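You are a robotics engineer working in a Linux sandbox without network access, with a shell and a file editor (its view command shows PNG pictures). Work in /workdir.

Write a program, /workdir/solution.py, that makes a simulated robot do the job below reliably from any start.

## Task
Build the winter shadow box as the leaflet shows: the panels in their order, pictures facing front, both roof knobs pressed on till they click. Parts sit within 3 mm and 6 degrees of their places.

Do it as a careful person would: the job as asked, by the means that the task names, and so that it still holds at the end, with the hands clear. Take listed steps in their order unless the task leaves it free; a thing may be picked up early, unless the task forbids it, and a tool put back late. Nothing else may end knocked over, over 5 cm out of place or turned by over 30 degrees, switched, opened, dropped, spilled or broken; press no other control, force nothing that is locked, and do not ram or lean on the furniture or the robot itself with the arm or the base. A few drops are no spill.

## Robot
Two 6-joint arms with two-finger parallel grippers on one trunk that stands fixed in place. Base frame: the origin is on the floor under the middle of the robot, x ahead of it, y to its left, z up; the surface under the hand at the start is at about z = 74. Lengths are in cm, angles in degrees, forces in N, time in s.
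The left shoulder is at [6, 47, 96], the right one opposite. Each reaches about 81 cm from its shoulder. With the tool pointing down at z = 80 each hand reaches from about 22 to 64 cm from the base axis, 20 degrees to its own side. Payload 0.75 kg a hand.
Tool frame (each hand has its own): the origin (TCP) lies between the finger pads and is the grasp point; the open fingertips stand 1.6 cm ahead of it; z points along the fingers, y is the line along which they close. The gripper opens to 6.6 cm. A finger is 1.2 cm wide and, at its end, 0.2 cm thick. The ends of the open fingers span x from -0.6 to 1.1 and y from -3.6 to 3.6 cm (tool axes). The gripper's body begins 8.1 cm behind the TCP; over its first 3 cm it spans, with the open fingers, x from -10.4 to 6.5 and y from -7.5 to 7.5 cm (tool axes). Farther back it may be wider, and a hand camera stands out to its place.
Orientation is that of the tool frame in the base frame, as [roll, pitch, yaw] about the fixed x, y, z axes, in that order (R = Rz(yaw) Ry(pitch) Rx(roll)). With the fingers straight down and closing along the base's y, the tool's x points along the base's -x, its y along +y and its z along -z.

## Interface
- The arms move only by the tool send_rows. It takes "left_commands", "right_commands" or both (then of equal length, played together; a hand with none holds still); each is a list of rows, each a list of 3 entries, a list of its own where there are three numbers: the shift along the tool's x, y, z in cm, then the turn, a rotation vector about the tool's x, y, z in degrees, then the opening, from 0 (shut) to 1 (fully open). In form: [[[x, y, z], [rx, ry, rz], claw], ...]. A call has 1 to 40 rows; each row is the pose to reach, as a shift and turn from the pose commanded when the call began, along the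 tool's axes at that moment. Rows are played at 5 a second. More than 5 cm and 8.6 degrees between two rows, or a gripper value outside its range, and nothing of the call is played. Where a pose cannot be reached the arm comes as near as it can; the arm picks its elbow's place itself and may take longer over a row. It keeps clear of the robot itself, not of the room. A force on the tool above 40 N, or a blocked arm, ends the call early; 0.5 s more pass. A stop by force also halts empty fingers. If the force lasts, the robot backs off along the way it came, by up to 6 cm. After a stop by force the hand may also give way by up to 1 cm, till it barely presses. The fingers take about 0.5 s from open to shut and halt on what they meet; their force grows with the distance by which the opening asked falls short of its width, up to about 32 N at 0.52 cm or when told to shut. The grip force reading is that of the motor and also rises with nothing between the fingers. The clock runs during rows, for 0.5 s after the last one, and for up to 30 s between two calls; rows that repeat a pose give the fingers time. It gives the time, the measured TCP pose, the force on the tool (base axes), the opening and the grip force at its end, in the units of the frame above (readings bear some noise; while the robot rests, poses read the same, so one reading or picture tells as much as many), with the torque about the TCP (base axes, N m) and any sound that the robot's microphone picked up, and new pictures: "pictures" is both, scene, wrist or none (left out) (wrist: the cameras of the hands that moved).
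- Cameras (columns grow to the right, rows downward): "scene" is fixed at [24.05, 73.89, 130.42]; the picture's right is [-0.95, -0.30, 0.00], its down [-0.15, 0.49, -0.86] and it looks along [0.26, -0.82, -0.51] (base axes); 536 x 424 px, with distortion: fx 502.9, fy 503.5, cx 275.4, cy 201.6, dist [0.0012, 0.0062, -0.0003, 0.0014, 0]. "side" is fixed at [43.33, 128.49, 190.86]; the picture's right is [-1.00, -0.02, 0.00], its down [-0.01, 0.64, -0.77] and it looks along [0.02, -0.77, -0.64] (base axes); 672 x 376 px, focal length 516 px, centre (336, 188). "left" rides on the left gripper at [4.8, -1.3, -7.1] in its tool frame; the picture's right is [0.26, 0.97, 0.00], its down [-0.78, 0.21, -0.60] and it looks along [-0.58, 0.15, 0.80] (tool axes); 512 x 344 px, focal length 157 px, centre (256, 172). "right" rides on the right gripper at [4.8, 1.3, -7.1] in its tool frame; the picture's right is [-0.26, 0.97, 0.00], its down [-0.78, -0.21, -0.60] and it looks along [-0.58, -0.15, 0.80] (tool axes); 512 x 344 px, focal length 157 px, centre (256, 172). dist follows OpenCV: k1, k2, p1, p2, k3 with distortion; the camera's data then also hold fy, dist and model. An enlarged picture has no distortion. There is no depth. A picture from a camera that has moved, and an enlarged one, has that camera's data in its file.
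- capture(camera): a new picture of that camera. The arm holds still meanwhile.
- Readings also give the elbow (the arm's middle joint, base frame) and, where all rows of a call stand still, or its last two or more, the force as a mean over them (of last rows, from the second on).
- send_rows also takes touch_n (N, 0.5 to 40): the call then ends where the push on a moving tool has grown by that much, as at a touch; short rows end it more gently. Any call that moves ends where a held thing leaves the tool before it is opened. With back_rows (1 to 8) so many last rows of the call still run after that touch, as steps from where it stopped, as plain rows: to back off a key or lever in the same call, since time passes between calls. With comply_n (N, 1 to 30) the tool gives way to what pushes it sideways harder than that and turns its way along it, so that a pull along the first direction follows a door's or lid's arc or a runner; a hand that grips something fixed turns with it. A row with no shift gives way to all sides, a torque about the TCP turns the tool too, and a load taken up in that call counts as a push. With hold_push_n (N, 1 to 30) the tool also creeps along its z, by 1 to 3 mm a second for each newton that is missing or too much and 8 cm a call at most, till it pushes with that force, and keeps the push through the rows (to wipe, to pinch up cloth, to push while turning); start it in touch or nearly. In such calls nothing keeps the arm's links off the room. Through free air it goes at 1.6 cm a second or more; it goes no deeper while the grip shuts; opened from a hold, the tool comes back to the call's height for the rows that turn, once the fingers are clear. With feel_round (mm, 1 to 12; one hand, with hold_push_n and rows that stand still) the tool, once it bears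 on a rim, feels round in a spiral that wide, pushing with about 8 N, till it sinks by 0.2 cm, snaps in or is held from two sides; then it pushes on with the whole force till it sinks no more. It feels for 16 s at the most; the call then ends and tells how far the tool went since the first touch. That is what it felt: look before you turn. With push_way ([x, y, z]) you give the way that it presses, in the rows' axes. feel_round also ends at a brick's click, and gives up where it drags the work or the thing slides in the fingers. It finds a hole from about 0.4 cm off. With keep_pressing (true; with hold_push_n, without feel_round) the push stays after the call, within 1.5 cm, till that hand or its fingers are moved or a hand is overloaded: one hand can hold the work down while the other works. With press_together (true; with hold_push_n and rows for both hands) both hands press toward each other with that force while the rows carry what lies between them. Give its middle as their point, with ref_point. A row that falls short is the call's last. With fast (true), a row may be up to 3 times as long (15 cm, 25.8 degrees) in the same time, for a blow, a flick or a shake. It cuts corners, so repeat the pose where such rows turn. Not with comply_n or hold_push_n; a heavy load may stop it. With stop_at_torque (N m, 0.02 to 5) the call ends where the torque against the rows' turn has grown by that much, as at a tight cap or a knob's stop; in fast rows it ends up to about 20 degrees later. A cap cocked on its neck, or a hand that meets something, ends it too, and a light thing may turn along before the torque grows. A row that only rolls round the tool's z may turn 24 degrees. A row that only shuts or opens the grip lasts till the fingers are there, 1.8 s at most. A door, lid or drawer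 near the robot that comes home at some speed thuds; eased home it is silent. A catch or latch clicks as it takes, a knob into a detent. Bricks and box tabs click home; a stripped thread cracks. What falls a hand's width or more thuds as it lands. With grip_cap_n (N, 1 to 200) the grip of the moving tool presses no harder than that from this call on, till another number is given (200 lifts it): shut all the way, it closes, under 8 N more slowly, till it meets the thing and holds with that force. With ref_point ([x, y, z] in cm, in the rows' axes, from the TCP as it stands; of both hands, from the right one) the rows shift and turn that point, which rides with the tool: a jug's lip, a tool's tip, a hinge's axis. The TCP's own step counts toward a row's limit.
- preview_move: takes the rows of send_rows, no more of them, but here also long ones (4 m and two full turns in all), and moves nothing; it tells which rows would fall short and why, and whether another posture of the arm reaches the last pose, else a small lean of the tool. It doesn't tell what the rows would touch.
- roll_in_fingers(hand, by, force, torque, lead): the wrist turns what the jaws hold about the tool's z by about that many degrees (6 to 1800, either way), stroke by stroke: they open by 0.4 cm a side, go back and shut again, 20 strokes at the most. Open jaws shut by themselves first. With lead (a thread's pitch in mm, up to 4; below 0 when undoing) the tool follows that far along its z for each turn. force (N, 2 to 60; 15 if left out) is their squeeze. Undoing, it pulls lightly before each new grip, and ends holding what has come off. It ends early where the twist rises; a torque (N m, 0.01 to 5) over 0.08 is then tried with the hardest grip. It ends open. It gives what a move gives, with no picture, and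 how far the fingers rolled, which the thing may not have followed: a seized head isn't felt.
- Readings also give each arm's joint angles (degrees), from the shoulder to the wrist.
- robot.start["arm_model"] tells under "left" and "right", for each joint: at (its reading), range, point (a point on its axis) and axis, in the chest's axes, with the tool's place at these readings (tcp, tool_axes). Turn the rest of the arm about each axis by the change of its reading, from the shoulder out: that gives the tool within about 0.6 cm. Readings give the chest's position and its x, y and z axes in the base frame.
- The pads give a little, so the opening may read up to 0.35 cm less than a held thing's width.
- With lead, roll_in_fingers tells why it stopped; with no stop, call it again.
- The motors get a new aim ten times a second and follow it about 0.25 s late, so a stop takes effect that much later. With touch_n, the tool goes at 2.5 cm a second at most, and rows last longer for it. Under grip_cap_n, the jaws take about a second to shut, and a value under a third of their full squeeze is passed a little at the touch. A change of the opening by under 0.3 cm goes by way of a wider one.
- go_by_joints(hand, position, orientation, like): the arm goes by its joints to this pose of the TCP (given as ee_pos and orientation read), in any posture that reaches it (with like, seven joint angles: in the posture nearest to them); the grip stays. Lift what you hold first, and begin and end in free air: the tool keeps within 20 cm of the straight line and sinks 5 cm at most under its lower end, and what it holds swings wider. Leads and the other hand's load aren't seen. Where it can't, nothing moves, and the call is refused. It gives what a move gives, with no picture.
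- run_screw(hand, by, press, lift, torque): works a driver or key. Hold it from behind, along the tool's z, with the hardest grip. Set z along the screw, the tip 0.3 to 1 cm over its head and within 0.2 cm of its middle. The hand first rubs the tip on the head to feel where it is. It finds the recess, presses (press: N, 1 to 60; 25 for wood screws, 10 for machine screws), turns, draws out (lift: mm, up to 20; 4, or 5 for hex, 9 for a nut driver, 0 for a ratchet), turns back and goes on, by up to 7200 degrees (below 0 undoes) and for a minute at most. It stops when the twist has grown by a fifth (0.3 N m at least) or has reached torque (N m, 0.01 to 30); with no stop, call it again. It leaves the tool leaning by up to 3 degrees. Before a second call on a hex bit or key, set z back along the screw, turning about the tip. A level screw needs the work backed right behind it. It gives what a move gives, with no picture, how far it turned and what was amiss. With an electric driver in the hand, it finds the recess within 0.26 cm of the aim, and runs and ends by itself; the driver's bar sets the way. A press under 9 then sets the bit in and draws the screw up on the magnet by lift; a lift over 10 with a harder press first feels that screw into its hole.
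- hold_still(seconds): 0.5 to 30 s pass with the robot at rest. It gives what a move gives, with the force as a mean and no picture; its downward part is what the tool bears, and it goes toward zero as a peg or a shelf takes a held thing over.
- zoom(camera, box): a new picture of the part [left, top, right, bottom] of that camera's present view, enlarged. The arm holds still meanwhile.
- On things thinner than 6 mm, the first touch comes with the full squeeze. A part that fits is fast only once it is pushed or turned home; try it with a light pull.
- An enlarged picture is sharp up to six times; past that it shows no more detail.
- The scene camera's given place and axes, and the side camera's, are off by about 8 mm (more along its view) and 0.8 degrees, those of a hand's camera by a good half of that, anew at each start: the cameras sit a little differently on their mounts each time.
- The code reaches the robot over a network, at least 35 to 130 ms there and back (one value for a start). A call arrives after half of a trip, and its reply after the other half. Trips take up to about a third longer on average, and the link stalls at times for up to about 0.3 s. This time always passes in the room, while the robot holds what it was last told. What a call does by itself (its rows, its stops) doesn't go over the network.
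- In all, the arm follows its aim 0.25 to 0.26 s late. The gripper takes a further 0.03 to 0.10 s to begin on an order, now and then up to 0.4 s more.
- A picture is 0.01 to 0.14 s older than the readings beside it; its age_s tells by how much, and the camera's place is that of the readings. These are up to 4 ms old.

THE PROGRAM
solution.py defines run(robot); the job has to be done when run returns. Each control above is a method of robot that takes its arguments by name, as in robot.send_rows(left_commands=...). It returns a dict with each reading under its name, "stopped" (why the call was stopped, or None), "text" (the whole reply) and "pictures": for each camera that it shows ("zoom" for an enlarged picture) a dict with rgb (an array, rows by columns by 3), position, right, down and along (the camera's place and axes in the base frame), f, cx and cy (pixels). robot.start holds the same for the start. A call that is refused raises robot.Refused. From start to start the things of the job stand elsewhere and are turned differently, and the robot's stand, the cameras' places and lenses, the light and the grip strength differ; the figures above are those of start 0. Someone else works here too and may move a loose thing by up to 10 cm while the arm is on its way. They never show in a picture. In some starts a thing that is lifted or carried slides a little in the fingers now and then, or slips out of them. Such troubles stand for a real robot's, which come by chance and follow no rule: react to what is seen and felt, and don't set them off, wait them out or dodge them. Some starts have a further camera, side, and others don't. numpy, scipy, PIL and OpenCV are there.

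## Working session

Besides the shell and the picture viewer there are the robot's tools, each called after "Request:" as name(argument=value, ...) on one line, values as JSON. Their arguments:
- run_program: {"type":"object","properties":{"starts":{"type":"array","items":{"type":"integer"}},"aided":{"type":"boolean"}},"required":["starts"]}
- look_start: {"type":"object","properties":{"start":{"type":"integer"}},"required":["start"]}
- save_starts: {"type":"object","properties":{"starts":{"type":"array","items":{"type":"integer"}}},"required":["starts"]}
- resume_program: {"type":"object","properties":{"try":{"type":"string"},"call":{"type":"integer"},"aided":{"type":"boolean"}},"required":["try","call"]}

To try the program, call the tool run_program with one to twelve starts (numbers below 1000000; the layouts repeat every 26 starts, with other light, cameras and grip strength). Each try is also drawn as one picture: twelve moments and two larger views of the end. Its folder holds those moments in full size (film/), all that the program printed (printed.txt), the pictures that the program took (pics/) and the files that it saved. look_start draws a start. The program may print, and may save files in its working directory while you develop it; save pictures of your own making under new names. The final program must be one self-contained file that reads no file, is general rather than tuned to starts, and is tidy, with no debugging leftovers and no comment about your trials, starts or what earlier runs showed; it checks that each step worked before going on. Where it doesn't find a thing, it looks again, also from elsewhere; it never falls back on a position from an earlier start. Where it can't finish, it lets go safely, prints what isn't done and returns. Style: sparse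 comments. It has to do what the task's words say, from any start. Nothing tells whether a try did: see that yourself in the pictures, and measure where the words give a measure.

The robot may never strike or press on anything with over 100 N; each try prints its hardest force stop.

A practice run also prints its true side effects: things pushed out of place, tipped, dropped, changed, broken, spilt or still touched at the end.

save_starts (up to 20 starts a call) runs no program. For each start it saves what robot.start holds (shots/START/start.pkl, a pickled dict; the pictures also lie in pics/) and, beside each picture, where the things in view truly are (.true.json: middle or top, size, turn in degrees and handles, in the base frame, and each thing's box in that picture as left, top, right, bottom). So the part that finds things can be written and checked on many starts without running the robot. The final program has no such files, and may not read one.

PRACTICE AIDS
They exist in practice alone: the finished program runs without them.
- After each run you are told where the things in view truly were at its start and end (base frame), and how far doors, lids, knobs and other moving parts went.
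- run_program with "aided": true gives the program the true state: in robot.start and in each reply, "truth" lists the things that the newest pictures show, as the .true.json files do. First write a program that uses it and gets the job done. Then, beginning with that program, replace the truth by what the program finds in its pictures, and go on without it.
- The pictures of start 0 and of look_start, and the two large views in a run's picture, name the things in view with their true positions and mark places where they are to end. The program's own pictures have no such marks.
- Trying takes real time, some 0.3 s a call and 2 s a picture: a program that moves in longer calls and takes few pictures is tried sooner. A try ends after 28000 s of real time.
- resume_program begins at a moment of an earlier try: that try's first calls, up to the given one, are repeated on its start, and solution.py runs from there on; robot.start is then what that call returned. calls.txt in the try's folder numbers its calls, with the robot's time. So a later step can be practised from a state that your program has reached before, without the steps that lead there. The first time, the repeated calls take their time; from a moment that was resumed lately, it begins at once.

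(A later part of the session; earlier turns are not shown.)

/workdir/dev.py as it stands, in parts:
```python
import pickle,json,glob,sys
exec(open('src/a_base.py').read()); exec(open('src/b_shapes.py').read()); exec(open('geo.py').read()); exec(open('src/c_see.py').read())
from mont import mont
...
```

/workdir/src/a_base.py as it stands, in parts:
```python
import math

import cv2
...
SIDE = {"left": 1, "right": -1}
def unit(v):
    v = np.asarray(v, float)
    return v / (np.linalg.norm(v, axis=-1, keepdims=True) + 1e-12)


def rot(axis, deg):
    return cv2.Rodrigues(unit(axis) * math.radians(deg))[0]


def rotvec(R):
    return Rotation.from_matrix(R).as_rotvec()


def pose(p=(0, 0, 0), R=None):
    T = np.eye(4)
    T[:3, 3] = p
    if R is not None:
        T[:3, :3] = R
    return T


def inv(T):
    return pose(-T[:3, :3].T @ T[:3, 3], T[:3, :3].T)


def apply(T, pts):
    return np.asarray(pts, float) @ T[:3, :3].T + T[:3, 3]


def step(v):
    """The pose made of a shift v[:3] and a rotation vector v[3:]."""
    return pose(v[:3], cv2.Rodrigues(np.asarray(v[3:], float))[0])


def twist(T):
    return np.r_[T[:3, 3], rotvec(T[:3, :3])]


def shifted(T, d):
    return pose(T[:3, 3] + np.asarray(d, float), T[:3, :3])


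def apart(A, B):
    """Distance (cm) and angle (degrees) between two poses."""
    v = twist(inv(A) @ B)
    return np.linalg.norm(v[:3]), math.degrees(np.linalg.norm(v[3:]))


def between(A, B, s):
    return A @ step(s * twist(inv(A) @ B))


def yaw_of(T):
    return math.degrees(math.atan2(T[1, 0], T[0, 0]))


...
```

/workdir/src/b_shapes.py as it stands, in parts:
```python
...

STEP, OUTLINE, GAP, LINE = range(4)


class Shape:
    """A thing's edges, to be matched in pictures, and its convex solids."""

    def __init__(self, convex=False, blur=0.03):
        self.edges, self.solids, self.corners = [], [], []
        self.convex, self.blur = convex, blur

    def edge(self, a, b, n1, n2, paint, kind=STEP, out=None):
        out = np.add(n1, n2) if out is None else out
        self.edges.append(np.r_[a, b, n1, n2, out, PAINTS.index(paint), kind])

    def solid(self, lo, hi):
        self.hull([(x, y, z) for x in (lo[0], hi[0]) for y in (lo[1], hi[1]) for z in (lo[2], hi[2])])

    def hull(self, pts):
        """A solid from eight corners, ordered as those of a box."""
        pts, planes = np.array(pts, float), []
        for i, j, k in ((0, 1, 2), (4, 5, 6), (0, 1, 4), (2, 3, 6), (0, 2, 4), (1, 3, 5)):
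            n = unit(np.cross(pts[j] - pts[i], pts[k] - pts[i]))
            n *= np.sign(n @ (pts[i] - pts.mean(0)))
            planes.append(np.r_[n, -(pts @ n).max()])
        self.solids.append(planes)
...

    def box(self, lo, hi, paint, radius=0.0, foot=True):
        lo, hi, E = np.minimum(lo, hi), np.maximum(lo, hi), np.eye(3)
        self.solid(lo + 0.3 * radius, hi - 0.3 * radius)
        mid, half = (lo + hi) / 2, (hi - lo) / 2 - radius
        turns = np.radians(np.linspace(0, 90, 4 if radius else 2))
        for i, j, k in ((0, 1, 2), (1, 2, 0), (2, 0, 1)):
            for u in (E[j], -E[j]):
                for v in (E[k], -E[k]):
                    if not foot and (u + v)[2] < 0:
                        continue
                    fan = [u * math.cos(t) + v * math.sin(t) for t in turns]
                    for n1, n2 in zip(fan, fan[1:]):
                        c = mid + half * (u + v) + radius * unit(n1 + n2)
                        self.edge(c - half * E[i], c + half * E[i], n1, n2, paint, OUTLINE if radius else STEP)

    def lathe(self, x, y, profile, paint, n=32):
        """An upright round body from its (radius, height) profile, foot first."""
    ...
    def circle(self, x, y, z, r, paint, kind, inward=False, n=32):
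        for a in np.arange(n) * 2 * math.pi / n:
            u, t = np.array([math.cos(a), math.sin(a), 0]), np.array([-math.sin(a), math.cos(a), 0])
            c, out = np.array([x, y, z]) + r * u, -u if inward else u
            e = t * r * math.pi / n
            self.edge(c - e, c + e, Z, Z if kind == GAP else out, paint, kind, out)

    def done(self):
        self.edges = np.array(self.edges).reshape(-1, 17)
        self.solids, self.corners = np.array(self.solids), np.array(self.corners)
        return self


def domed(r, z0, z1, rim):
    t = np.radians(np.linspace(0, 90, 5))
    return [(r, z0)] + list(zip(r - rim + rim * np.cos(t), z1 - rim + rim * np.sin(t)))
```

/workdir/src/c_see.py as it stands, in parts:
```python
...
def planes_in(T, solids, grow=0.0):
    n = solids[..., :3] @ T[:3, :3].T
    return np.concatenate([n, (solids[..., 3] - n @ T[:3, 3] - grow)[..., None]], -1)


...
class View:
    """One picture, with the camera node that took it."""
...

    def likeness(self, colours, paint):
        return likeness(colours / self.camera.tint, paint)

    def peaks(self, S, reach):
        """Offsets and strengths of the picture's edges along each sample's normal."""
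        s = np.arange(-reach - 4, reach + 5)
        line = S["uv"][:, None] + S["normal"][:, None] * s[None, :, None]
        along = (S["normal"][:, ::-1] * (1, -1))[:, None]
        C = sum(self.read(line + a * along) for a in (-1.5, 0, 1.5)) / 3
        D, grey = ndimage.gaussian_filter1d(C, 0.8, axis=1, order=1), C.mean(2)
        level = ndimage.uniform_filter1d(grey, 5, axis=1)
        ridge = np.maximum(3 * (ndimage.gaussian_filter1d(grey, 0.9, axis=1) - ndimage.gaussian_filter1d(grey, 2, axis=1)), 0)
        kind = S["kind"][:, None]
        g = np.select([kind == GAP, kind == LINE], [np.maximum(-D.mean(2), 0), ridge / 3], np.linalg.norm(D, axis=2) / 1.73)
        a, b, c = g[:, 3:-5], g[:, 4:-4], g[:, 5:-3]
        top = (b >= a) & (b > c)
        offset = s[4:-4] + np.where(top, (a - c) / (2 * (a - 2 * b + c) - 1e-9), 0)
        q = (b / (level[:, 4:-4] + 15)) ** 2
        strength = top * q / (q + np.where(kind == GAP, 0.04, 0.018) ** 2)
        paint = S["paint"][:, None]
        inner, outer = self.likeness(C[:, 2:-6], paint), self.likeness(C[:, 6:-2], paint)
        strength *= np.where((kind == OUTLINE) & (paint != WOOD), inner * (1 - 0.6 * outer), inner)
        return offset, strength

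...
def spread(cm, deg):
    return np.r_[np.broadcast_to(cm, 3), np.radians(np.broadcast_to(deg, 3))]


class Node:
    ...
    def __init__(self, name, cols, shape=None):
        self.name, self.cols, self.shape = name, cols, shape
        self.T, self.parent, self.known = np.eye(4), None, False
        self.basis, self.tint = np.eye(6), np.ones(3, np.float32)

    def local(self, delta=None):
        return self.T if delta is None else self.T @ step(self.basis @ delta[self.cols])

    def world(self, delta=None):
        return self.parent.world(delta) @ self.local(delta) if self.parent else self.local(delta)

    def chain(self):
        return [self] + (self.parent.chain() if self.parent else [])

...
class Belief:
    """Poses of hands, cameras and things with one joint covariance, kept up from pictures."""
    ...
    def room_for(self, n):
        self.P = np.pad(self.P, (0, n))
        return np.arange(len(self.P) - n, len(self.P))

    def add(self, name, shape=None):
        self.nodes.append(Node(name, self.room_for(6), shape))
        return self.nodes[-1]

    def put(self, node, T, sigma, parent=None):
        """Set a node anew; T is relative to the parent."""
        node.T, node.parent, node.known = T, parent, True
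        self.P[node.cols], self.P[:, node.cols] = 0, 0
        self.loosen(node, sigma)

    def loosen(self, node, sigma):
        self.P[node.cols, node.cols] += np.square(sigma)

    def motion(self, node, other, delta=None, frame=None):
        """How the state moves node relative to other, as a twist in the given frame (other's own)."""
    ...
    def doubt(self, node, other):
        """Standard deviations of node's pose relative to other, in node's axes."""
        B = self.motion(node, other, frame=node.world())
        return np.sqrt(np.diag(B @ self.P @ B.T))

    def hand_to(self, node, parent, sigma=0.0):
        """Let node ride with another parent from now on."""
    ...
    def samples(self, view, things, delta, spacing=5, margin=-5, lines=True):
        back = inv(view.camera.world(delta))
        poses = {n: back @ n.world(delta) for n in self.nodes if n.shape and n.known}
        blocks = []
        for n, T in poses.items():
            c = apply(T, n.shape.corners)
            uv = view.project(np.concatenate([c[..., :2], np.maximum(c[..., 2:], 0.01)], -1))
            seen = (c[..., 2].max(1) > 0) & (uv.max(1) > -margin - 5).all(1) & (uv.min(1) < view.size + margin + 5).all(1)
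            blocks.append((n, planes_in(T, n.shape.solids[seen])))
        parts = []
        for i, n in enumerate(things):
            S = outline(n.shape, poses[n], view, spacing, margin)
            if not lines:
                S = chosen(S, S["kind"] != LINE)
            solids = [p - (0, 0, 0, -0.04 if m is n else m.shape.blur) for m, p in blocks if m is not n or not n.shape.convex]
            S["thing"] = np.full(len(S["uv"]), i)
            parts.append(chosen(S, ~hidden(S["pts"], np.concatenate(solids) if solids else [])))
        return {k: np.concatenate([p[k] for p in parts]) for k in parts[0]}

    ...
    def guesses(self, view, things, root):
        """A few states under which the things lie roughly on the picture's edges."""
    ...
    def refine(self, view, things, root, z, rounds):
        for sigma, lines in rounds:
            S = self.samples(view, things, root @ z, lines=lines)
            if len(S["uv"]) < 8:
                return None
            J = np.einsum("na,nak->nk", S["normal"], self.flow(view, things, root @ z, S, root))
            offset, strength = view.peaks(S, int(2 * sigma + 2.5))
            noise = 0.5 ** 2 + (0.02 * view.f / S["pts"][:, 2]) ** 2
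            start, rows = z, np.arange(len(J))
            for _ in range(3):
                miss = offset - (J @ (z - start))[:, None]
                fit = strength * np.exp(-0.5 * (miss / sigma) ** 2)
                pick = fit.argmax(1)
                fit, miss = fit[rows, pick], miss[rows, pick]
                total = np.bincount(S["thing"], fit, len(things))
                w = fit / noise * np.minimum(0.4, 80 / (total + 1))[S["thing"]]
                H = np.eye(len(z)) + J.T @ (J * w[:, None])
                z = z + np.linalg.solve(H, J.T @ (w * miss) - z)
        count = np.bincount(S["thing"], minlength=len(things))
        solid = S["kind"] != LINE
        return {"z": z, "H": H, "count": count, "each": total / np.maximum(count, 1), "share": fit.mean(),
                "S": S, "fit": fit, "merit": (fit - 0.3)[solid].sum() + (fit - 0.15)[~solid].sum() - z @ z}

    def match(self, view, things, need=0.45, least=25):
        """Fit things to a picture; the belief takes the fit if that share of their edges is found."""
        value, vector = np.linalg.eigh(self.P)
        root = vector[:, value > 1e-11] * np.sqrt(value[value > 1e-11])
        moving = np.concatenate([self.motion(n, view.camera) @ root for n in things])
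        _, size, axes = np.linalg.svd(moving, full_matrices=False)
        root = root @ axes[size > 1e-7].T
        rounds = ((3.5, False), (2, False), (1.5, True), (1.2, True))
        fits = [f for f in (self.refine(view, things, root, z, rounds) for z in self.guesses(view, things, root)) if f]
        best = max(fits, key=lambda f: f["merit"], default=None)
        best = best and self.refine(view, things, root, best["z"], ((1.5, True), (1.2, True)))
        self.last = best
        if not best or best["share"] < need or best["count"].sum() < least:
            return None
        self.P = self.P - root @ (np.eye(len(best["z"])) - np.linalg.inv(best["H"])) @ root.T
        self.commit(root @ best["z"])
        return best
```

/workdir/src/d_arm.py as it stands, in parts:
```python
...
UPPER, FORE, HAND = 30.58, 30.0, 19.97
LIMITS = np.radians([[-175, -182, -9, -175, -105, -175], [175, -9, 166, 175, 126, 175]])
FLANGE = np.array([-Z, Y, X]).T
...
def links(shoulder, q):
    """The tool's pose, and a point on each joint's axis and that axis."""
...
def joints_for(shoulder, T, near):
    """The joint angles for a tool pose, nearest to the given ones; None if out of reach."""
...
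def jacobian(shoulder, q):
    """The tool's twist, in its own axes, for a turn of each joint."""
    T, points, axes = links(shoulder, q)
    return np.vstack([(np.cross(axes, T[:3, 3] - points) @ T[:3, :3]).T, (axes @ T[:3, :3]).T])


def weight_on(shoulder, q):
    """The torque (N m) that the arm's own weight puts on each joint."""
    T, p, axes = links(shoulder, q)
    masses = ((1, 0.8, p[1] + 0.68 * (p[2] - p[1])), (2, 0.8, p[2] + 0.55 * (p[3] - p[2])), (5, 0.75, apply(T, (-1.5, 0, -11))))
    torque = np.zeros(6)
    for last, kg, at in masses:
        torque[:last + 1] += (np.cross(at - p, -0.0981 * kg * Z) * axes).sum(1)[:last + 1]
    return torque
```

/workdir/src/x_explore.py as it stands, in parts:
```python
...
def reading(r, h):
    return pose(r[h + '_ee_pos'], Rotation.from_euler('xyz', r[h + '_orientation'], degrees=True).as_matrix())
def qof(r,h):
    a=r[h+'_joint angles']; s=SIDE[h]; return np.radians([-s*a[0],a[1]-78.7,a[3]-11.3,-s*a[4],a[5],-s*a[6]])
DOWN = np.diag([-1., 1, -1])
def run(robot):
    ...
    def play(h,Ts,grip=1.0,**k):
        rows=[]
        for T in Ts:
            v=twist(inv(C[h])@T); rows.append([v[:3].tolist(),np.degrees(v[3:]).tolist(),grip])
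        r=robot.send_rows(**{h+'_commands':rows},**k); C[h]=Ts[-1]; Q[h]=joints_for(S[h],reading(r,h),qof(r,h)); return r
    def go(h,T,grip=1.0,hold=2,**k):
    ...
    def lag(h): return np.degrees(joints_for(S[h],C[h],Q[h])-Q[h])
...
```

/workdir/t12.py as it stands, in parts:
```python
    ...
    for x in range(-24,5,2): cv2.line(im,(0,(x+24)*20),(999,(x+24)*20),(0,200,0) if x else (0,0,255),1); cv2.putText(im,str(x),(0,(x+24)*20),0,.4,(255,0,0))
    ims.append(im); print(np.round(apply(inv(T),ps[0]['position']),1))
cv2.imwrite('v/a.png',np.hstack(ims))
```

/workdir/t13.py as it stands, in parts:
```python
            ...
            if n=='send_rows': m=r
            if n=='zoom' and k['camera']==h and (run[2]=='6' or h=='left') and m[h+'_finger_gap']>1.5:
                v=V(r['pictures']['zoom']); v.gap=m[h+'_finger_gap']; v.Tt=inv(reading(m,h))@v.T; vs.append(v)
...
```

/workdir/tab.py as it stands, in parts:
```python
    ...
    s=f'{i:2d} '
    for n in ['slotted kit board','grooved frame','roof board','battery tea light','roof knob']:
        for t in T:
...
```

View /workdir/v/a.png

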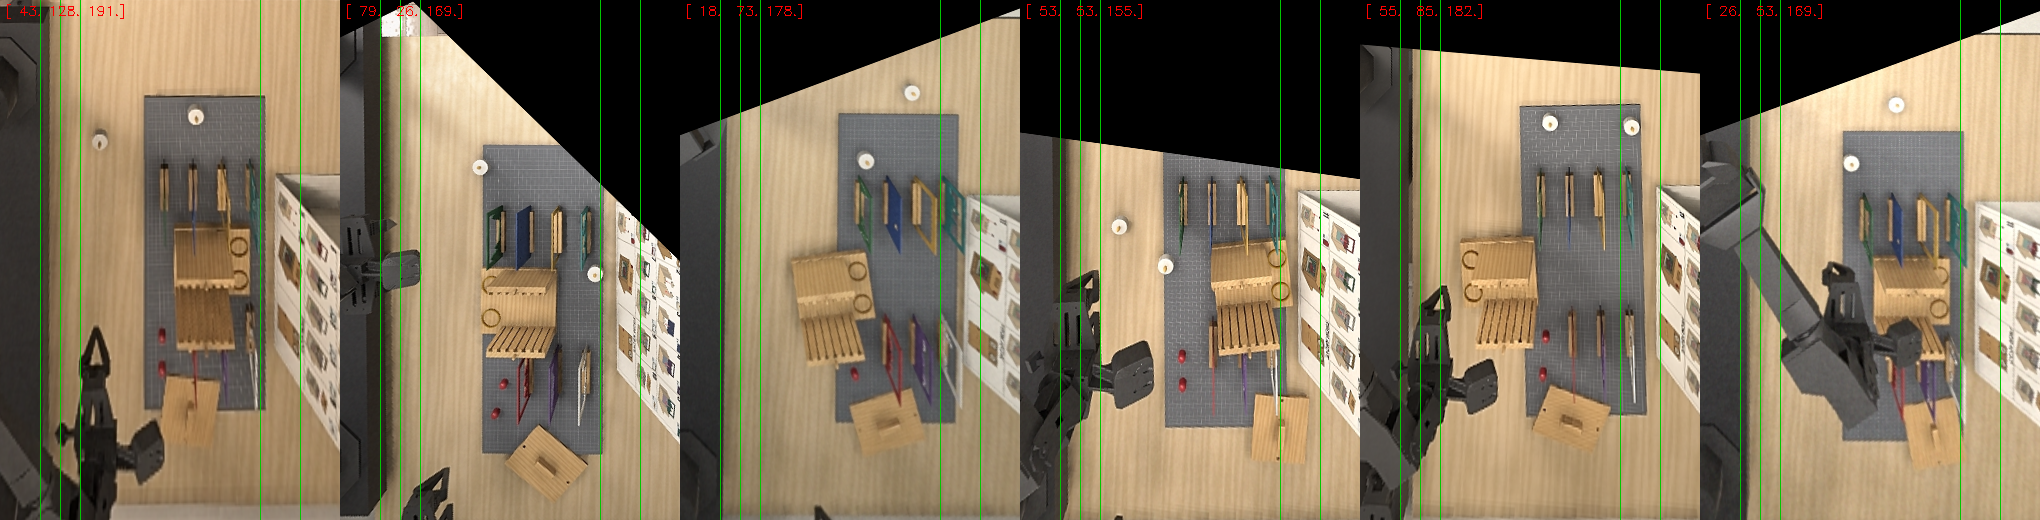

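```bash
cd /workdir
python3 - <<'E'
s=open('src/b_shapes.py').read()
s=s.replace('''STEP, OUTLINE, GAP, LINE = range(4)
''','''STEP, OUTLINE, GAP, LINE = range(4)

# ln(red / green), ln(blue / green), their tolerance, and the range of brightness
COLOURS = {
    "wood": (0.21, -0.38, 0.16, 25, 300), "brass": (0.25, -0.65, 0.3, 25, 300), "mat": (0.0, 0.01, 0.16, 10, 190),
    "finger": (0.05, -0.05, 0.4, 0, 105), "wax": (0.04, -0.07, 0.1, 110, 300), "flame": (0.3, -0.75, 0.22, 70, 300),
    "knob": (0.85, 0.02, 0.2, 25, 300), "sky": (-0.28, 0.45, 0.14, 10, 190), "mountain": (0.25, 0.29, 0.13, 10, 210),
    "tower": (-0.5, -0.06, 0.14, 10, 210), "cottage": (0.85, -0.02, 0.2, 10, 210), "fir": (-0.33, -0.33, 0.14, 10, 190),
    "snowman": (0.05, -0.08, 0.09, 90, 300), "arch": (0.24, -0.72, 0.13, 30, 300),
}
PAINTS, PALETTE = list(COLOURS), np.array(list(COLOURS.values()), np.float32)
PANELS = ["sky", "mountain", "tower", "cottage", "fir", "snowman", "arch"]
WOOD = PAINTS.index("wood")


def likeness(rgb, paint):
    """From 0 to 1: how well colours agree with a paint, in any light."""
    r0, b0, tolerance, low, high = np.moveaxis(PALETTE[paint], -1, 0)
    log = np.log(rgb + 4)
    r, b, grey = log[..., 0] - log[..., 1], log[..., 2] - log[..., 1], rgb.mean(-1)
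    vivid = np.clip((r * r0 + b * b0) / (r0 * r0 + b0 * b0), 0.65, 1.5)
    miss = ((r - vivid * r0) ** 2 + (b - vivid * b0) ** 2) / tolerance ** 2
    return np.clip(np.minimum(grey - low, high - grey) / 30 + 1, 0, 1) / (1 + miss * miss)
''')
s=s.replace('''        self.solids, self.corners = np.array(self.solids), np.array(self.corners)
        return self
''','''        self.solids, self.corners = np.array(self.solids), np.array(self.corners)
        self.skin = np.concatenate([skin(c) for c in self.corners])
        return self


def skin(corners, spacing=0.8):
    """Points all over a solid given by its eight corners."""
    counts = [int(np.linalg.norm(corners[i] - corners[0]) / spacing) + 2 for i in (4, 2, 1)]
    u = np.stack(np.meshgrid(*(np.linspace(0, 1, n) for n in counts)), -1).reshape(-1, 3)
    u = u[((u == 0) | (u == 1)).any(1)]
    w = np.stack([1 - u, u], -1)
    return np.einsum("na,nb,nc,abcd->nd", w[:, 0], w[:, 1], w[:, 2], corners.reshape(2, 2, 2, 3))
''')
s+='''

# The frame's y runs from its front to its back; every thing's z starts at its underside.
FLOOR, WALL_TOP, RING_TOP, PEG_TOP, MAT_TOP = 1.6, 11.72, 2.1, 13.4, 0.6
GROOVES = -2.6 + 1.8 * np.arange(3, -4, -1)
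RINGS, PEGS = [(-4, 6.5), (4, 6.5)], [(-7.1, -2.6), (7.1, -2.6)]
SLOTS = [(-17.2, y) for y in (-10, -3, 4, 11)] + [(17.2, y) for y in (-3, 4, 11)]
ROOF_THICK, HANDLE_TOP, KNOB_TOP, PANEL_TOP = 0.45, 2.3, 2.0, 10.0


def frame_shape():
    s, top, slit, flare = Shape(), WALL_TOP, 0.165, 0.465
    s.box((-8, -9.2, 0), (8, 9.2, FLOOR), "wood", 0.12)
    for k in (1, -1):
        rib, wall, n = 5.9 * k, 6.5 * k, -k * X
        s.box((wall, -9, FLOOR), (7.7 * k, 3.8, top), "wood", foot=False)
        s.edges = [e for e in s.edges if not np.allclose((e[0], e[3]), wall)]
        s.solid((rib, -8.9, FLOOR), (wall, 3.7, top - 0.5))
        for y in GROOVES:
            for d in (1, -1):
                slope = unit(Z - d * Y)
                s.edge((rib, y + d * slit, FLOOR), (rib, y + d * slit, top - 0.5), n, n, "wood", GAP, -d * Y)
                s.edge((rib, y + d * flare, top), (wall, y + d * flare, top), Z, slope, "wood")
                s.edge((rib, y + d * slit, top - 0.5), (rib, y + d * flare, top), n, slope, "wood")
            s.edge((wall, y - flare, top), (wall, y + flare, top), Z, n, "wood")
        for y0, y1 in zip(GROOVES[1:], GROOVES):
            s.edge((rib, y0 + flare, top), (rib, y1 - flare, top), Z, n, "wood")
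        for x, facing in ((rib, n), (7.7 * k, -n)):
            s.edge((x, -9, FLOOR), (x, 3.8, FLOOR), facing, facing, "wood", STEP, -Z)
        for y, facing in ((-9, -Y), (3.8, Y)):
            s.edge((rib, y, FLOOR), (rib, y, top - 0.5), n, facing, "wood")
    for x, y in PEGS:
        s.lathe(x, y, [(0.3, top), (0.3, PEG_TOP - 0.2), (0.18, PEG_TOP)], "wood", 16)
        s.solid((x - 0.2, y - 0.2, top), (x + 0.2, y + 0.2, PEG_TOP - 0.1))
    for x, y in RINGS:
        s.circle(x, y, RING_TOP, 2.25, "brass", OUTLINE)
        s.circle(x, y, RING_TOP, 1.93, "brass", OUTLINE, True)
    return s.done()


def board_shape():
    s = Shape()
    s.box((-38.5, -15, -MAT_TOP), (38.5, 15, 0), "mat", kind=OUTLINE)
    s.solids, s.corners = [], []
    for x, y in SLOTS:
        for d in (1, -1):
            s.box((x - RAIL[0], y + d * RAIL[1], 0), (x + RAIL[0], y + d * RAIL[2], RAIL[3]), "wood", 0.1, foot=False)
    for x in np.arange(-37.5, 38):
        s.edge((x, -14, 0), (x, 14, 0), Z, Z, "mat", LINE, X)
    for y in range(-14, 15):
        s.edge((-37.5, y, 0), (37.5, y, 0), Z, Z, "mat", LINE, Y)
    return s.done()


RAIL = (5, 0.22, 1.02, 1.6)


def panel_shape(paint):
    s = Shape(convex=True)
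    s.box((-6.4, -0.15, 0), (6.4, 0.15, PANEL_TOP), paint, kind=OUTLINE)
    return s.done()


def roof_shape():
    s = Shape()
    s.box((-8, -6.6, 0), (8, 6.6, ROOF_THICK), "wood")
    s.box((-2.8, -0.75, ROOF_THICK), (2.8, 0.75, HANDLE_TOP), "wood", 0.3, foot=False)
    for x, _ in PEGS:
        s.circle(x, 0, ROOF_THICK, 0.37, "wood", GAP, True, 16)
    return s.done()


def light_shape():
    s = Shape(convex=True)
    s.lathe(0, 0, domed(1.85, 0, 1.7, 0.1), "wax")
    s.lathe(0, 0, [(0.3, 2.0), (0.45, 2.4), (0.45, 2.8), (0.3, 3.3), (0.1, 3.65)], "flame", 12)
    s.column(1.85, 1.7)
    s.solid((-0.35, -0.35, 1.7), (0.35, 0.35, 3.6))
    return s.done()


def knob_shape():
    s = Shape(convex=True)
    s.lathe(0, 0, domed(0.9, 0, KNOB_TOP, 0.7), "knob")
    s.column(0.9, KNOB_TOP - 0.1)
    return s.done()


@functools.lru_cache(None)
def gripper_shape(gap, side):
    s = Shape(blur=0.2)
    sections = [(1.6, -0.1, 0.9, 0, 0.25), (-2.4, -1.55, 1.9, 0.3, 1.95), (-4.6, -2.4, 3.1, 0.45, 2.55), (-8.1, -2.7, 2.6, 0.55, 2.7)]
    for k in (1, -1):
        for pair in zip(sections, sections[1:]):
            s.hull([(p[i], k * (gap / 2 + p[j]), p[0]) for i in (1, 2) for j in (3, 4) for p in pair])
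        tip, heel, back = (np.array([x, k * (gap / 2 + y), 1.6]) for x, y in ((0.9, 0), (-0.07, 0), (0.9, 0.23)))
        s.edge(back, back + 2.2 * np.array([0.21, 0.434 * k, -1]), X, -X, "finger", OUTLINE, X + k * Y + Z)
        s.edge(tip, heel, X, -X, "finger", OUTLINE, 0.3 * Z - k * Y)
        s.edge(heel, heel + 4 * np.array([-0.362, 0.1 * k, -1]), X, -X, "finger", OUTLINE, -k * Y)
    s.solid((-2.5, -7.6, -10.4), (2.5, 7.6, -8.1))
    s.solid((2.5, -1.3 * side - 1.3, -9.8), (6.8, -1.3 * side + 1.3, -7.2))
    s.solid((-11, -2.3, -15.2), (-3, 2.3, -10.7))
    s.solid((-3.7, -3.3, -23), (3.3, 3.3, -10.4))
    return s.done()
'''
s=s.replace("def box(self, lo, hi, paint, radius=0.0, foot=True):","def box(self, lo, hi, paint, radius=0.0, foot=True, kind=STEP):").replace("OUTLINE if radius else STEP)","OUTLINE if radius else kind)")
s=s.replace('''    def box(self''','''    def column(self, r, height):
        for a in np.arange(4) * 45:
            self.hull(np.array([(x, y, z) for x in (-r, r) for y in (-0.4 * r, 0.4 * r) for z in (0, height)]) @ rot(Z, a))

    def box(self''',1)
open('src/b_shapes.py','w').write(s)
s=open('src/a_base.py').read().replace("import math\n","import functools\nimport math\n",1); open('src/a_base.py','w').write(s)

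s=open('src/c_see.py').read()
s=s.replace('''    def likeness(self, colours, paint):
        return likeness(colours / self.camera.tint, paint)

''','').replace("self.likeness(","likeness(").replace("        self.basis, self.tint = np.eye(6), np.ones(3, np.float32)\n","        self.basis = np.eye(6)\n")
s=s.replace('''            blocks.append((n, planes_in(T, n.shape.solids[seen])))
''','''            planes = planes_in(T, n.shape.solids[seen])
            blocks.append((n, planes[planes[..., 3].max(1, initial=0) > (1.2 if n is view.camera.parent else 0)]))
''')
s=s.replace('''            seen = (c[..., 2].max(1) > 0) & (uv''','''            seen = (c[..., 2].max(1) > 1) & (uv''')
s=s.replace('''        count = np.bincount(S["thing"], minlength=len(things))
        solid = S["kind"] != LINE
        return {"z": z, "H": H, "count": count, "each": total / np.maximum(count, 1), "share": fit.mean(),
                "S": S, "fit": fit, "merit": (fit - 0.3)[solid].sum() + (fit - 0.15)[~solid].sum() - z @ z}
''','''        solid = S["kind"] != LINE
        count, found = (np.bincount(S["thing"], w * solid, len(things)) for w in (1.0, fit))
        return {"z": z, "H": H, "root": root, "count": count, "share": found / np.maximum(count, 1), "S": S, "fit": fit,
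                "merit": (fit - 0.3)[solid].sum() + (fit - 0.15)[~solid].sum() - z @ z}
''')
s=s[:s.index("    def match(self")]+'''    def fit(self, view, things):
        """The state that best lays the things' edges on those of a picture."""
        value, vector = np.linalg.eigh(self.P)
        root = vector[:, value > 1e-11] * np.sqrt(value[value > 1e-11])
        moving = np.concatenate([self.motion(n, view.camera) @ root for n in things])
        _, size, axes = np.linalg.svd(moving, full_matrices=False)
        root = root @ axes[size > 1e-7].T
        rounds = ((3.5, False), (2, False), (1.5, True), (1.2, True))
        fits = [f for f in (self.refine(view, things, root, z, rounds) for z in self.guesses(view, things, root)) if f]
        best = max(fits, key=lambda f: f["merit"], default=None)
        return best and self.refine(view, things, root, best["z"], ((1.5, True), (1.2, True)))

    def match(self, view, things, need=0.4):
        """Take in what a picture shows of the things; tells which were seen and which are not where believed."""
        missed = []
        while things:
            self.last = best = self.fit(view, things)
            if not best:
                break
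            shown = best["count"] >= 10
            wrong = shown & (best["share"] < need)
            if wrong.any():
                worst = np.where(wrong, best["share"], 1).argmin()
                missed.append(things[worst])
                things = things[:worst] + things[worst + 1:]
                continue
            root = best["root"]
            self.P = self.P - root @ (np.eye(root.shape[1]) - np.linalg.inv(best["H"])) @ root.T
            self.commit(root @ best["z"])
            return {n: share for n, share, ok in zip(things, best["share"], shown) if ok}, missed
        return {}, missed
'''
open('src/c_see.py','w').write(s)
E
cat >> src/d_arm.py <<'E'


def tool_reading(reply, name):
    return pose(reply[name + "_ee_pos"], Rotation.from_euler("xyz", reply[name + "_orientation"], degrees=True).as_matrix())


def camera_pose(pic):
    u, _, v = np.linalg.svd(np.c_[pic["right"], pic["down"], pic["along"]])
    return pose(pic["position"], u @ v)


class Trouble(Exception):
    """A step did not work."""


class Arm(Node):
    """An arm. As a node it is the true tool pose: the joints' readings with unknown offsets, and some slack."""

    SLACK = spread(0.12, 0.2)

    def __init__(self, robot, name, belief):
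        super().__init__(name, belief.room_for(12))
        belief.nodes.append(self)
        start, self.side = robot.start, SIDE[name]
        self.robot, self.belief, self.known, self.held = robot, belief, True, None
        self.shoulder = start["chest position"] + np.array(start["arm_model"][name]["point"][1])
        self.offset, self.slack, self.q = np.zeros(6), np.zeros(6), None
        belief.loosen(self, np.r_[np.radians([1, 1.3, 1.3, 1.8, 1.5, 1.5]), self.SLACK])
        self.read(start)
        self.aim, self.grip = tool_reading(start, name), 1.0
        # A joint rests behind its command: by lag[0] when driven down, by lag[1] when driven up.
        self.lag, self.way = np.radians([[-0.2, -1.7, -0.6, -0.3, -0.5, -0.3], [0.2, -0.1, 0.1, 0.3, 0.1, 0.3]]), np.zeros(6)
        self.lens = start["pictures"][name]
        self.camera = belief.add(name + " camera")
        belief.put(self.camera, inv(self.aim) @ camera_pose(self.lens), spread((0.3, 0.3, 0.8), 0.45), self)

    def refresh(self):
        self.T = links(self.shoulder, self.q + self.offset)[0] @ step(self.slack)
        self.basis = np.hstack([jacobian(self.shoulder, self.q + self.offset), np.eye(6)])

    def commit(self, delta):
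        T = self.local(delta)
        self.offset = self.offset + delta[self.cols[:6]]
        self.slack = twist(inv(links(self.shoulder, self.q + self.offset)[0]) @ T)
        self.refresh()

    def read(self, reply):
        a, s = reply[self.name + "_joint angles"], self.side
        q = np.radians([-s * a[0], a[1] - 78.7, a[3] - 11.3, -s * a[4], a[5], -s * a[6]])
        miss, weight = twist(inv(links(self.shoulder, q)[0]) @ tool_reading(reply, self.name)), 1 / spread(0.005, 0.03)
        J = jacobian(self.shoulder, q) * weight[:, None]
        q = q + np.linalg.solve(J.T @ J + np.eye(6) / math.radians(0.05) ** 2, J.T @ (miss * weight))
        moved = 0 if self.q is None else np.abs(q - self.q).sum()
        if moved > 0.002:
            keep, cols = math.exp(-moved), self.cols[6:]
            self.slack = self.slack * keep
            self.belief.P[cols] *= keep
            self.belief.P[:, cols] *= keep
            self.belief.P[cols, cols] += (1 - keep ** 2) * self.SLACK ** 2 + spread(0.008, 0.03) ** 2
        self.q, self.gap = q, reply[self.name + "_finger_gap"]
        self.force = np.array(reply.get(self.name + "_mean force", reply[self.name + "_force"]))
        self.shape = gripper_shape(round(max(self.gap, 0), 2), self.side)
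        self.refresh()

    def pose_at(self, q):
        return links(self.shoulder, q + self.offset)[0] @ step(self.slack)

    def joints(self, T, near=None, spare=0.0):
        """The readings at which the tool truly has this pose, or None; spare keeps that many degrees off the limits."""
        near = np.array([-0.7 * self.side, -1, 1, 0, 1, 0]) if near is None else near
        q = joints_for(self.shoulder, T @ inv(step(self.slack)), near + self.offset)
        if q is None:
            return None
        q, spare = q - self.offset, math.radians(spare)
        return q if (q > LIMITS[0] + spare).all() and (q < LIMITS[1] - spare).all() else None

    def play(self, path, hold=1, learn=True, **options):
        """Drive the joints through a list of readings, making up for their lag; tells why it stopped early."""
        aims, q = [self.aim], self.q
        for goal in path:
            self.way, q = np.clip(self.way + (goal - q) / 0.0012, -1, 1), goal
            aim, last = links(self.shoulder, q + self.lag.mean(0) + self.way * np.diff(self.lag, axis=0)[0] / 2)[0], aims[-1]
            n = int(max(np.divide(apart(last, aim), (4.6, 8)))) + 1
            aims += [between(last, aim, (i + 1) / n) for i in range(n)]
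        aims = aims[1:] + aims[-1:] * hold
        while aims:
            part, aims = aims[:40], aims[40:]
            rows = [twist(inv(self.aim) @ T) for T in part]
            rows = [[v[:3].tolist(), np.degrees(v[3:]).tolist(), float(self.grip)] for v in rows]
            reply = self.robot.send_rows(**{self.name + "_commands": rows}, **options)
            self.read(reply)
            if reply["stopped"]:
                self.aim = nearest_on([self.aim] + part, tool_reading(reply, self.name))
                return reply["stopped"]
            self.aim = part[-1]
        self.reply = reply
        aimed = joints_for(self.shoulder, self.aim, self.q)
        if learn and len(path) and aimed is not None:
            surprise = np.clip(self.q - q, -0.03, 0.03) * (0.8, 0.9, 0.8, 0.5, 0.5, 0.4)
            self.lag -= surprise * np.clip(0.8 + 0.2 * np.outer((-1, 1), self.way), 0, 1)
            self.lag[1] = np.maximum(self.lag[1], self.lag[0] + 0.002)
        return None

    def line(self, goals, pace=1.5):
        """Readings along straight lines through tool poses."""
        path, T, q = [], self.T, self.q
        for goal in goals:
            n = int(max(np.divide(apart(T, goal), (pace, 2.5 * pace)))) + 1
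            for i in range(n):
                q = self.joints(between(T, goal, (i + 1) / n), q)
                if q is None:
                    raise Trouble("the %s arm cannot reach" % self.name)
                path.append(q)
            T = goal
        return path

    def glide(self, *goals, pace=1.5, **options):
        return self.play(self.line(goals, pace), **options)

    def swing(self, corners, pace=3.0):
        """Move by the joints through a list of readings, starting and ending gently."""
        qs = np.array([self.q] + list(corners))
        qs = np.concatenate([np.linspace(a, b, 12) for a, b in zip(qs, qs[1:])])
        Ts = [self.pose_at(q) for q in qs]
        steps = [max(np.divide(apart(A, B), (pace, 2.2 * pace))) + 1e-6 for A, B in zip(Ts, Ts[1:])]
        along = np.cumsum([0] + steps)
        n = int(along[-1]) + 3
        speed = np.minimum(np.minimum(np.arange(n) + 1, n - np.arange(n)), 3)
        at = np.cumsum(speed) / speed.sum() * along[-1]
        return self.play(list(np.array([np.interp(at, along, j) for j in qs.T]).T))

    def fingers(self, gap, **options):
        self.grip = min(1.0, gap / 6.6)
        return self.play([], hold=3, **options)


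def nearest_on(poses, T):
    """The pose on a polyline that lies nearest to T."""
    fine = [between(A, B, s) for A, B in zip(poses, poses[1:]) for s in np.linspace(0, 1, 12)]
    return min(fine, key=lambda F: np.hypot(*np.divide(apart(F, T), (1, 10))))
E
python3 - <<'E'
s=open('/workdir/src/d_arm.py').read()
a=s.index("def weight_on"); b=s.index("def tool_reading")
s=s[:a]+s[b:]
s=s.replace("[[-175, -182, -9, -175, -105, -175], [175, -9, 166, 175, 126, 175]]","[[-170, -150, 14, -120, 8, -172], [170, -11, 158, 120, 124, 172]]")
open('/workdir/src/d_arm.py','w').write(s)
E
```

```text
(no output)
```

```bash
cd /workdir && df -h . | tail -1; cat > src/e_bench.py <<'E'


# ---------------------------------------------------------------- the bench

DOWN = np.diag([-1.0, 1, -1])
TIPS = np.array([0.42, 0, 1.6])


def facing(z, x):
    """Tool axes that point along z, with the camera side towards x."""
    z = unit(z)
    y = unit(np.cross(z, x))
    return np.c_[np.cross(y, z), y, z]


def tips_at(p, R):
    return pose(np.asarray(p, float) - R @ TIPS, R)


def corners_of(thing):
    return apply(thing.world(), thing.shape.corners.reshape(-1, 3))


class Bench:
    """The robot, what it knows of the things before it, and its ways to look and to get about."""

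    def __init__(self, robot):
        self.robot, self.belief = robot, Belief()
        self.table = self.belief.add("table")
        self.belief.put(self.table, pose((0, 0, 74)), spread((0, 0, 0.3), 0))
        self.left, self.right = self.arms = [Arm(robot, name, self.belief) for name in SIDE]
        add = self.belief.add
        self.board, self.frame, self.roof = add("board", board_shape()), add("frame", frame_shape()), add("roof", roof_shape())
        self.panels = [add(name + " panel", panel_shape(name)) for name in PANELS]
        self.lights = [add("tea light", light_shape()) for _ in RINGS]
        self.knobs = [add("knob", knob_shape()) for _ in PEGS]
        self.things = [self.board, self.frame, self.roof] + self.panels + self.lights + self.knobs

    def other(self, arm):
        return self.left if arm is self.right else self.right

    def on_mat(self, pts):
        """How far points lie inside the mat's edge."""
        if not self.board.known:
            return np.ones(len(pts))
        return ((38.5, 15) - np.abs(apply(inv(self.board.world()), pts)[:, :2])).min(1)

    def ground(self, pts):
        return self.table.T[2, 3] + MAT_TOP * (self.on_mat(pts) > -0.3)

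    # ------------------------------------------------------------ room to move

    def obstacles(self, arm=None, without=()):
        """Points on all that an arm must keep clear of."""
        skip = set(without) | {arm}
        pts = [apply(n.world(), n.shape.skin) for n in self.things if n.known and not skip & set(n.chain())]
        if arm and self.other(arm) not in skip:
            other = self.other(arm)
            joints = links(other.shoulder, other.q)[1]
            ball = 4.5 * np.vstack([np.eye(3), -np.eye(3)])
            pts += [apply(other.T, other.shape.skin[::3]), (np.linspace(joints[2], joints[3], 12)[:, None] + ball).reshape(-1, 3)]
        return np.concatenate(pts + [np.zeros((1, 3))])

    def room(self, shape, T, pts, floor=True):
        """The gap between a shape at a pose and the nearest of the points or the ground, up to 3 cm."""
        corners = apply(T, shape.corners.reshape(-1, 3))
        least = min(3.0, (corners[:, 2] - self.ground(corners)).min() + 0.2) if floor else 3.0
        near = apply(inv(T), pts[((pts > corners.min(0) - 3) & (pts < corners.max(0) + 3)).all(1)])
        return (shape.solids[..., :3] @ near.T + shape.solids[..., 3:]).max(1).min(initial=least)

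    def route(self, arm, goal):
        """Readings by which an arm gets to a goal, clear of everything."""
        pts, hand = self.obstacles(arm), gripper_shape(round(max(arm.gap, 6.6 * arm.grip), 1), arm.side)

        def room(q):
            T = arm.pose_at(q)
            load = self.room(arm.held.shape, T @ arm.held.T, pts) if arm.held else 3
            return min(self.room(hand, T, pts), load)

        ends = [(q, room(q)) for q in (arm.q, goal)]

        def clear(a, b):
            n = int(np.abs(b - a) @ (55, 55, 45, 25, 25, 14) / 1.5) + 2
            for s in self.belief.rng.permutation(np.linspace(0, 1, n)):
                q = a + s * (b - a)
                if room(q) < min([2.5] + [r - 0.15 + 6 * np.abs(q - end).sum() for end, r in ends]):
                    return False
            return True

        if clear(arm.q, goal):
            return [goal]
        for attempt in range(150):
            vias = []
            for end in (arm.q, goal):
                lift = self.belief.rng.uniform(0, 0.3 + 0.004 * attempt)
                via = end + lift * np.array([0, -1, 0.4, 0, 0.4, 0]) + self.belief.rng.normal(size=6) * 0.003 * attempt
                vias.append(np.clip(via, *LIMITS))
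            way = [arm.q] + vias + [goal]
            if all(clear(a, b) for a, b in zip(way, way[1:])):
                return way[1:]
        raise Trouble("no free way for the %s arm" % arm.name)

    def travel(self, arm, T):
        goal = arm.joints(T)
        if goal is None:
            raise Trouble("the %s arm cannot reach" % arm.name)
        stopped = arm.swing(self.route(arm, goal))
        if stopped:
            raise Trouble("the %s arm was stopped: %s" % (arm.name, stopped))

    def aside(self, arm):
        """Take an arm out of the other's way."""
        T = tips_at((27, 33 * arm.side, 101), facing((0.2, 0, -1), -X))
        if apart(arm.T, T)[0] > 6:
            self.travel(arm, T)

    def settle(self, arm, goal, point=TIPS, within=0.1, tries=5):
        """Work a point of the tool close to where it is in the goal pose."""
        for _ in range(tries):
            if np.linalg.norm(apply(arm.T, point) - apply(goal, point), axis=-1).max() < within:
                return
            arm.glide(goal)

    # ------------------------------------------------------------ looking

    def view(self, arm, pts=None, margin=1.0):
        """A picture from a hand, enlarged to show the points."""
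        if pts is None:
            return View(self.robot.capture(camera=arm.name)["pictures"][arm.name], arm.camera)
        lens, P = arm.lens, apply(inv(arm.camera.world()), np.reshape(pts, (-1, 3)))
        size, depth = np.array(lens["rgb"].shape[1::-1], float), np.maximum(P[:, 2:], 2)
        uv, pad = lens["f"] * P[:, :2] / depth + (lens["cx"], lens["cy"]), lens["f"] * margin / depth
        lo, hi = np.clip((uv - pad).min(0), 0, size), np.clip((uv + pad).max(0), 0, size)
        half = size / 2 * np.clip(((hi - lo) / size).max(), 1 / 6, 0.9)
        mid = np.clip((lo + hi) / 2, half, size - half)
        box = np.round(np.r_[mid - half, mid + half], 1).tolist()
        return View(self.robot.zoom(camera=arm.name, box=box)["pictures"]["zoom"], arm.camera)

    def study(self, view):
        """Fit all known things to a picture; tells those that were seen."""
        seen, missed = self.belief.match(view, [n for n in self.things if n.known])
        note("  look", view.camera.name, {n.name: round(float(s), 2) for n, s in seen.items()}, "MISSED %s" % [n.name for n in missed] if missed else "")
        return seen

    def look(self, arm, pts=None, margin=1.0):
        return self.study(self.view(arm, pts, margin))

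    def viewpoint(self, at, eye, up=Z):
        """The tool pose that has its camera at eye and sees a point clear of the fingers."""
        return pose(eye, facing(np.subtract(at, eye), up) @ rot(Y, 5)) @ pose((-4.8, 0, 7.1))

    def calibrate(self, arm):
        """Learn from the fingertips where the camera truly sits on the hand."""
        good = 0
        for attempt, gap in enumerate((6.6, 3.5, 5, 3.5, 6.6, 4)):
            if attempt % 2 == 0:
                self.travel(arm, tips_at((28 + attempt, 32 * arm.side, 100), facing((0.1 * attempt, 0.25 * arm.side, -1), -arm.side * Y)))
            if abs(arm.gap - gap) > 0.2:
                arm.fingers(gap)
            tips = arm.shape.edges[:, :6].reshape(-1, 3)
            seen, _ = self.belief.match(self.view(arm, apply(arm.T, tips), 0.8), [arm], 0.6)
            good += arm in seen
            note("  fingers", arm.name, seen.values(), arm.camera.T[:3, 3])
            if good == 2:
                return
        raise Trouble("the %s camera does not show its fingers" % arm.name)
E
cat > src/rec.py <<'E'

import pickle as _pk, time as _tm, traceback as _tb, os as _os
np.set_printoptions(precision=2, suppress=True, linewidth=200)
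_out = open('notes.txt', 'w'); _st = {'call': 0, 't': 0, 'n': 0}
def note(*a): print('[%d %.0fs]' % (_st['call'], _st['t']), *a, file=_out, flush=True)
_fit = Belief.fit
def _fit2(self, view, things):
    b = _fit(self, view, things)
    if getattr(self, 'quiet', 0): return b
    im = np.ascontiguousarray(view.rgb[..., ::-1])
    if b:
        for u, w, k in zip(b['S']['uv'], b['fit'], b['S']['kind']):
            if k != LINE: cv2.circle(im, tuple(np.round(u * 8).astype(int).tolist()), 7, (0, 255, 0) if w > .3 else (255, 0, 255), -1, cv2.LINE_AA, 3)
    cv2.putText(im, '%d %s' % (_st['call'], view.camera.name[:5]), (4, 14), 0, .5, (0, 0, 255), 2)
    cv2.imwrite('o%04d.jpg' % _st['call'], im); return b
Belief.fit = _fit2
class _Rec:
    def __init__(s, r):
        s._r = r; s.start = r.start; s.Refused = r.Refused; s.log = [('start', {}, s._pack(r.start))]
    def _pack(s, d):
        d = dict(d); d['pictures'] = {k: {**v, 'rgb': cv2.imencode('.png', v['rgb'])[1]} for k, v in d.get('pictures', {}).items()}
        return d
    def __getattr__(s, n):
        f = getattr(s._r, n)
        def g(**k):
            _st['call'] += 1
            try: d = f(**k)
            except s._r.Refused as e:
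                s.log.append((n, k, 'REFUSED ' + str(e))); note('REFUSED', e); raise
            _st['t'] = d.get('time', _st['t'])
            if d.get('stopped'): note('STOP', d['stopped'][:150])
            for key in d:
                if 'sound' in key or 'hear' in key: note('SOUND', key, d[key])
            s.log.append((n, k, s._pack(d))); return d
        return g
_run = run
def run(robot):
    r = _Rec(robot); t = _tm.process_time(); w = _tm.time()
    try: _run(r)
    except Exception: open('trace.txt','w').write(_tb.format_exc()); print(_tb.format_exc()[-700:])
    finally:
        _pk.dump(r.log, open('log.pkl', 'wb')); print('cpu %.0f wall %.0f' % (_tm.process_time() - t, _tm.time() - w))
E
cat > src/x_explore.py <<'E'

def from_truth(b, T):
    B=b.belief; L=list(b.lights); K=list(b.knobs)
    for t in T:
        n=t['name']; c=np.array(t['centre'])-(0,0,74)
        def P(dz): return pose(c-(0,0,dz),rot(Z,t['yaw']))
        if 'kit board' in n: B.put(b.board,P(.5),spread((.5,.5,0),(0,0,1)),b.table)
        elif 'frame' in n: B.put(b.frame,P(6.75),spread(.5,2),b.table)
        elif 'panel' in n: B.put(b.panels[PANELS.index(n.split()[0])],P(5),spread((.5,.5,0.02),(2,.1,1)),b.table)
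        elif 'roof board' in n: B.put(b.roof,P(1.15),spread(.5,2),b.table)
        elif 'light' in n: B.put(L.pop(),P(1.85),spread((.5,.5,.1),(2,2,0)),b.table)
        elif 'knob' in n: B.put(K.pop(),P(1),spread((.5,.5,.1),(1,1,0)),b.table)
def tr(robot,name):
    return [(t['centre'],t['yaw'],t['tilt']) for t in robot.capture(camera='side').get('truth',[]) if name in t['name']]
def run(robot):
    b=Bench(robot); B=b.belief
    from_truth(b,robot.start['truth'])
    for arm in b.arms: b.calibrate(arm)
    for arm in b.arms:
        b.travel(arm,b.viewpoint((55,12*arm.side,78),(33,22*arm.side,116),-X))
        b.look(arm,[(42,-5*arm.side,75),(66,30*arm.side,80)],3)
        b.travel(arm,b.viewpoint((55,5*arm.side,78),(40,28*arm.side,108),Z))
        b.look(arm,corners_of(b.frame),3)
        note(arm.name,np.degrees(arm.offset),B.doubt(b.frame,arm))
    b.aside(b.right); arm=b.left; F=b.frame
    G=tips_at((-6.8,-2.6,8),facing((0,.5,-1),-Y))
    arm.fingers(4.5)
    b.travel(arm,shifted(F.world()@G,(-3,0,6))); b.look(arm,corners_of(F))
    arm.glide(shifted(F.world()@G,(0,0,0))); b.settle(arm,F.world()@G); b.look(arm,corners_of(F))
    arm.fingers(0); note('gap',arm.gap,arm.force)
    B.hand_to(F,arm,spread(.3,2)); arm.held=F; T0=arm.T.copy()
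    for d in ((0,0,.8),(0,0,1.6),(-8,0,1.6),(-20,1,1.6),(-27,2,1.0)):
        note(arm.glide(shifted(T0,d),pace=1)); B.loosen(F,spread(.3,2)); b.look(arm,corners_of(F))
        note(d,arm.T[:3,3]-T0[:3,3],arm.force,arm.gap,F.world()[:3,3],np.degrees(rotvec(F.world()[:3,:3]@rot(Z,90))),tr(robot,'frame'))
    arm.glide(shifted(T0,(-27,2,-.6)),pace=.5); arm.fingers(4); B.hand_to(F,b.table,spread(.5,3)); arm.held=None
    b.look(arm,corners_of(F)); arm.glide(shifted(arm.T,(0,0,8))); b.look(arm,corners_of(F)); note(F.world()[:3,3],yaw_of(F.world()),tr(robot,'frame'))
E
cat > build.sh <<'E'
cd /workdir; cat src/a_base.py src/b_shapes.py src/c_see.py src/d_arm.py src/e_bench.py "$@" src/rec.py > solution.py; python3 -m py_compile solution.py
E
sh build.sh src/x_explore.py
```

```text
/dev/vda        252G  1.7G   80G   3% /
```

Request:
run_program(starts=[2], aided=true)

```text
start 2: the program ran to its end; ended at 88 s after 52 calls; force stops 1, the hardest at 40 N; side effects: none; picture: runs/009_start2/film.png
truly, at the start (base frame, cm): grooved frame middle [57.1, -2.0, 81.3], turned -90.0 degrees; arch panel middle [59.7, 15.2, 79.6], turned -90.0 degrees; snowman panel middle [66.3, -19.2, 79.6], turned -90.0 degrees; fir panel middle [45.5, 15.2, 79.6], turned -90.0 degrees; cottage panel middle [52.5, -19.2, 79.6], turned -90.0 degrees; tower panel middle [66.5, 15.2, 79.6], turned -90.0 degrees; mountain panel middle [59.5, -19.2, 79.6], turned -90.0 degrees; sky panel middle [52.3, 15.2, 79.6], turned -90.0 degrees; roof board middle [60.1, -39.7, 75.7], turned -178.0 degrees; battery tea light middle [53.8, 25.3, 76.4], turned -114.0 degrees; battery tea light middle [40.7, 22.9, 76.4], turned 102.0 degrees; roof knob middle [45.0, -21.0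, 75.6], turned 90.0 degrees; roof knob middle [45.0, -29.0, 75.6], turned 90.0 degrees; slotted kit board middle [55.5, -2.0, 75.1], turned -90.0 degrees
truly, at the end (base frame, cm): grooved frame middle [29.9, -0.2, 80.7], turned -91.0 degrees; arch panel middle [59.7, 15.2, 79.6], turned -90.0 degrees; snowman panel middle [66.3, -19.2, 79.6], turned -90.0 degrees; fir panel middle [45.5, 15.2, 79.6], turned -90.0 degrees; cottage panel middle [52.5, -19.2, 79.6], turned -90.0 degrees; tower panel middle [66.5, 15.2, 79.6], turned -90.0 degrees; mountain panel middle [59.5, -19.2, 79.6], turned -90.0 degrees; sky panel middle [52.3, 15.2, 79.6], turned -90.0 degrees; roof board middle [60.1, -39.7, 75.7], turned -178.0 degrees; battery tea light middle [53.8, 25.3, 76.4], turned -114.0 degrees; battery tea light middle [40.7, 22.9, 76.4], turned 102.0 degrees; roof knob middle [45.0, -21.0, 75.6], turned 90.0 degrees; roof knob middle [45.0, -29.0, 75.6], turned 90.0 degrees; slotted kit board middle [55.5, -2.0, 75.1], turned -90.0 degrees
cpu 16 wall 160
```

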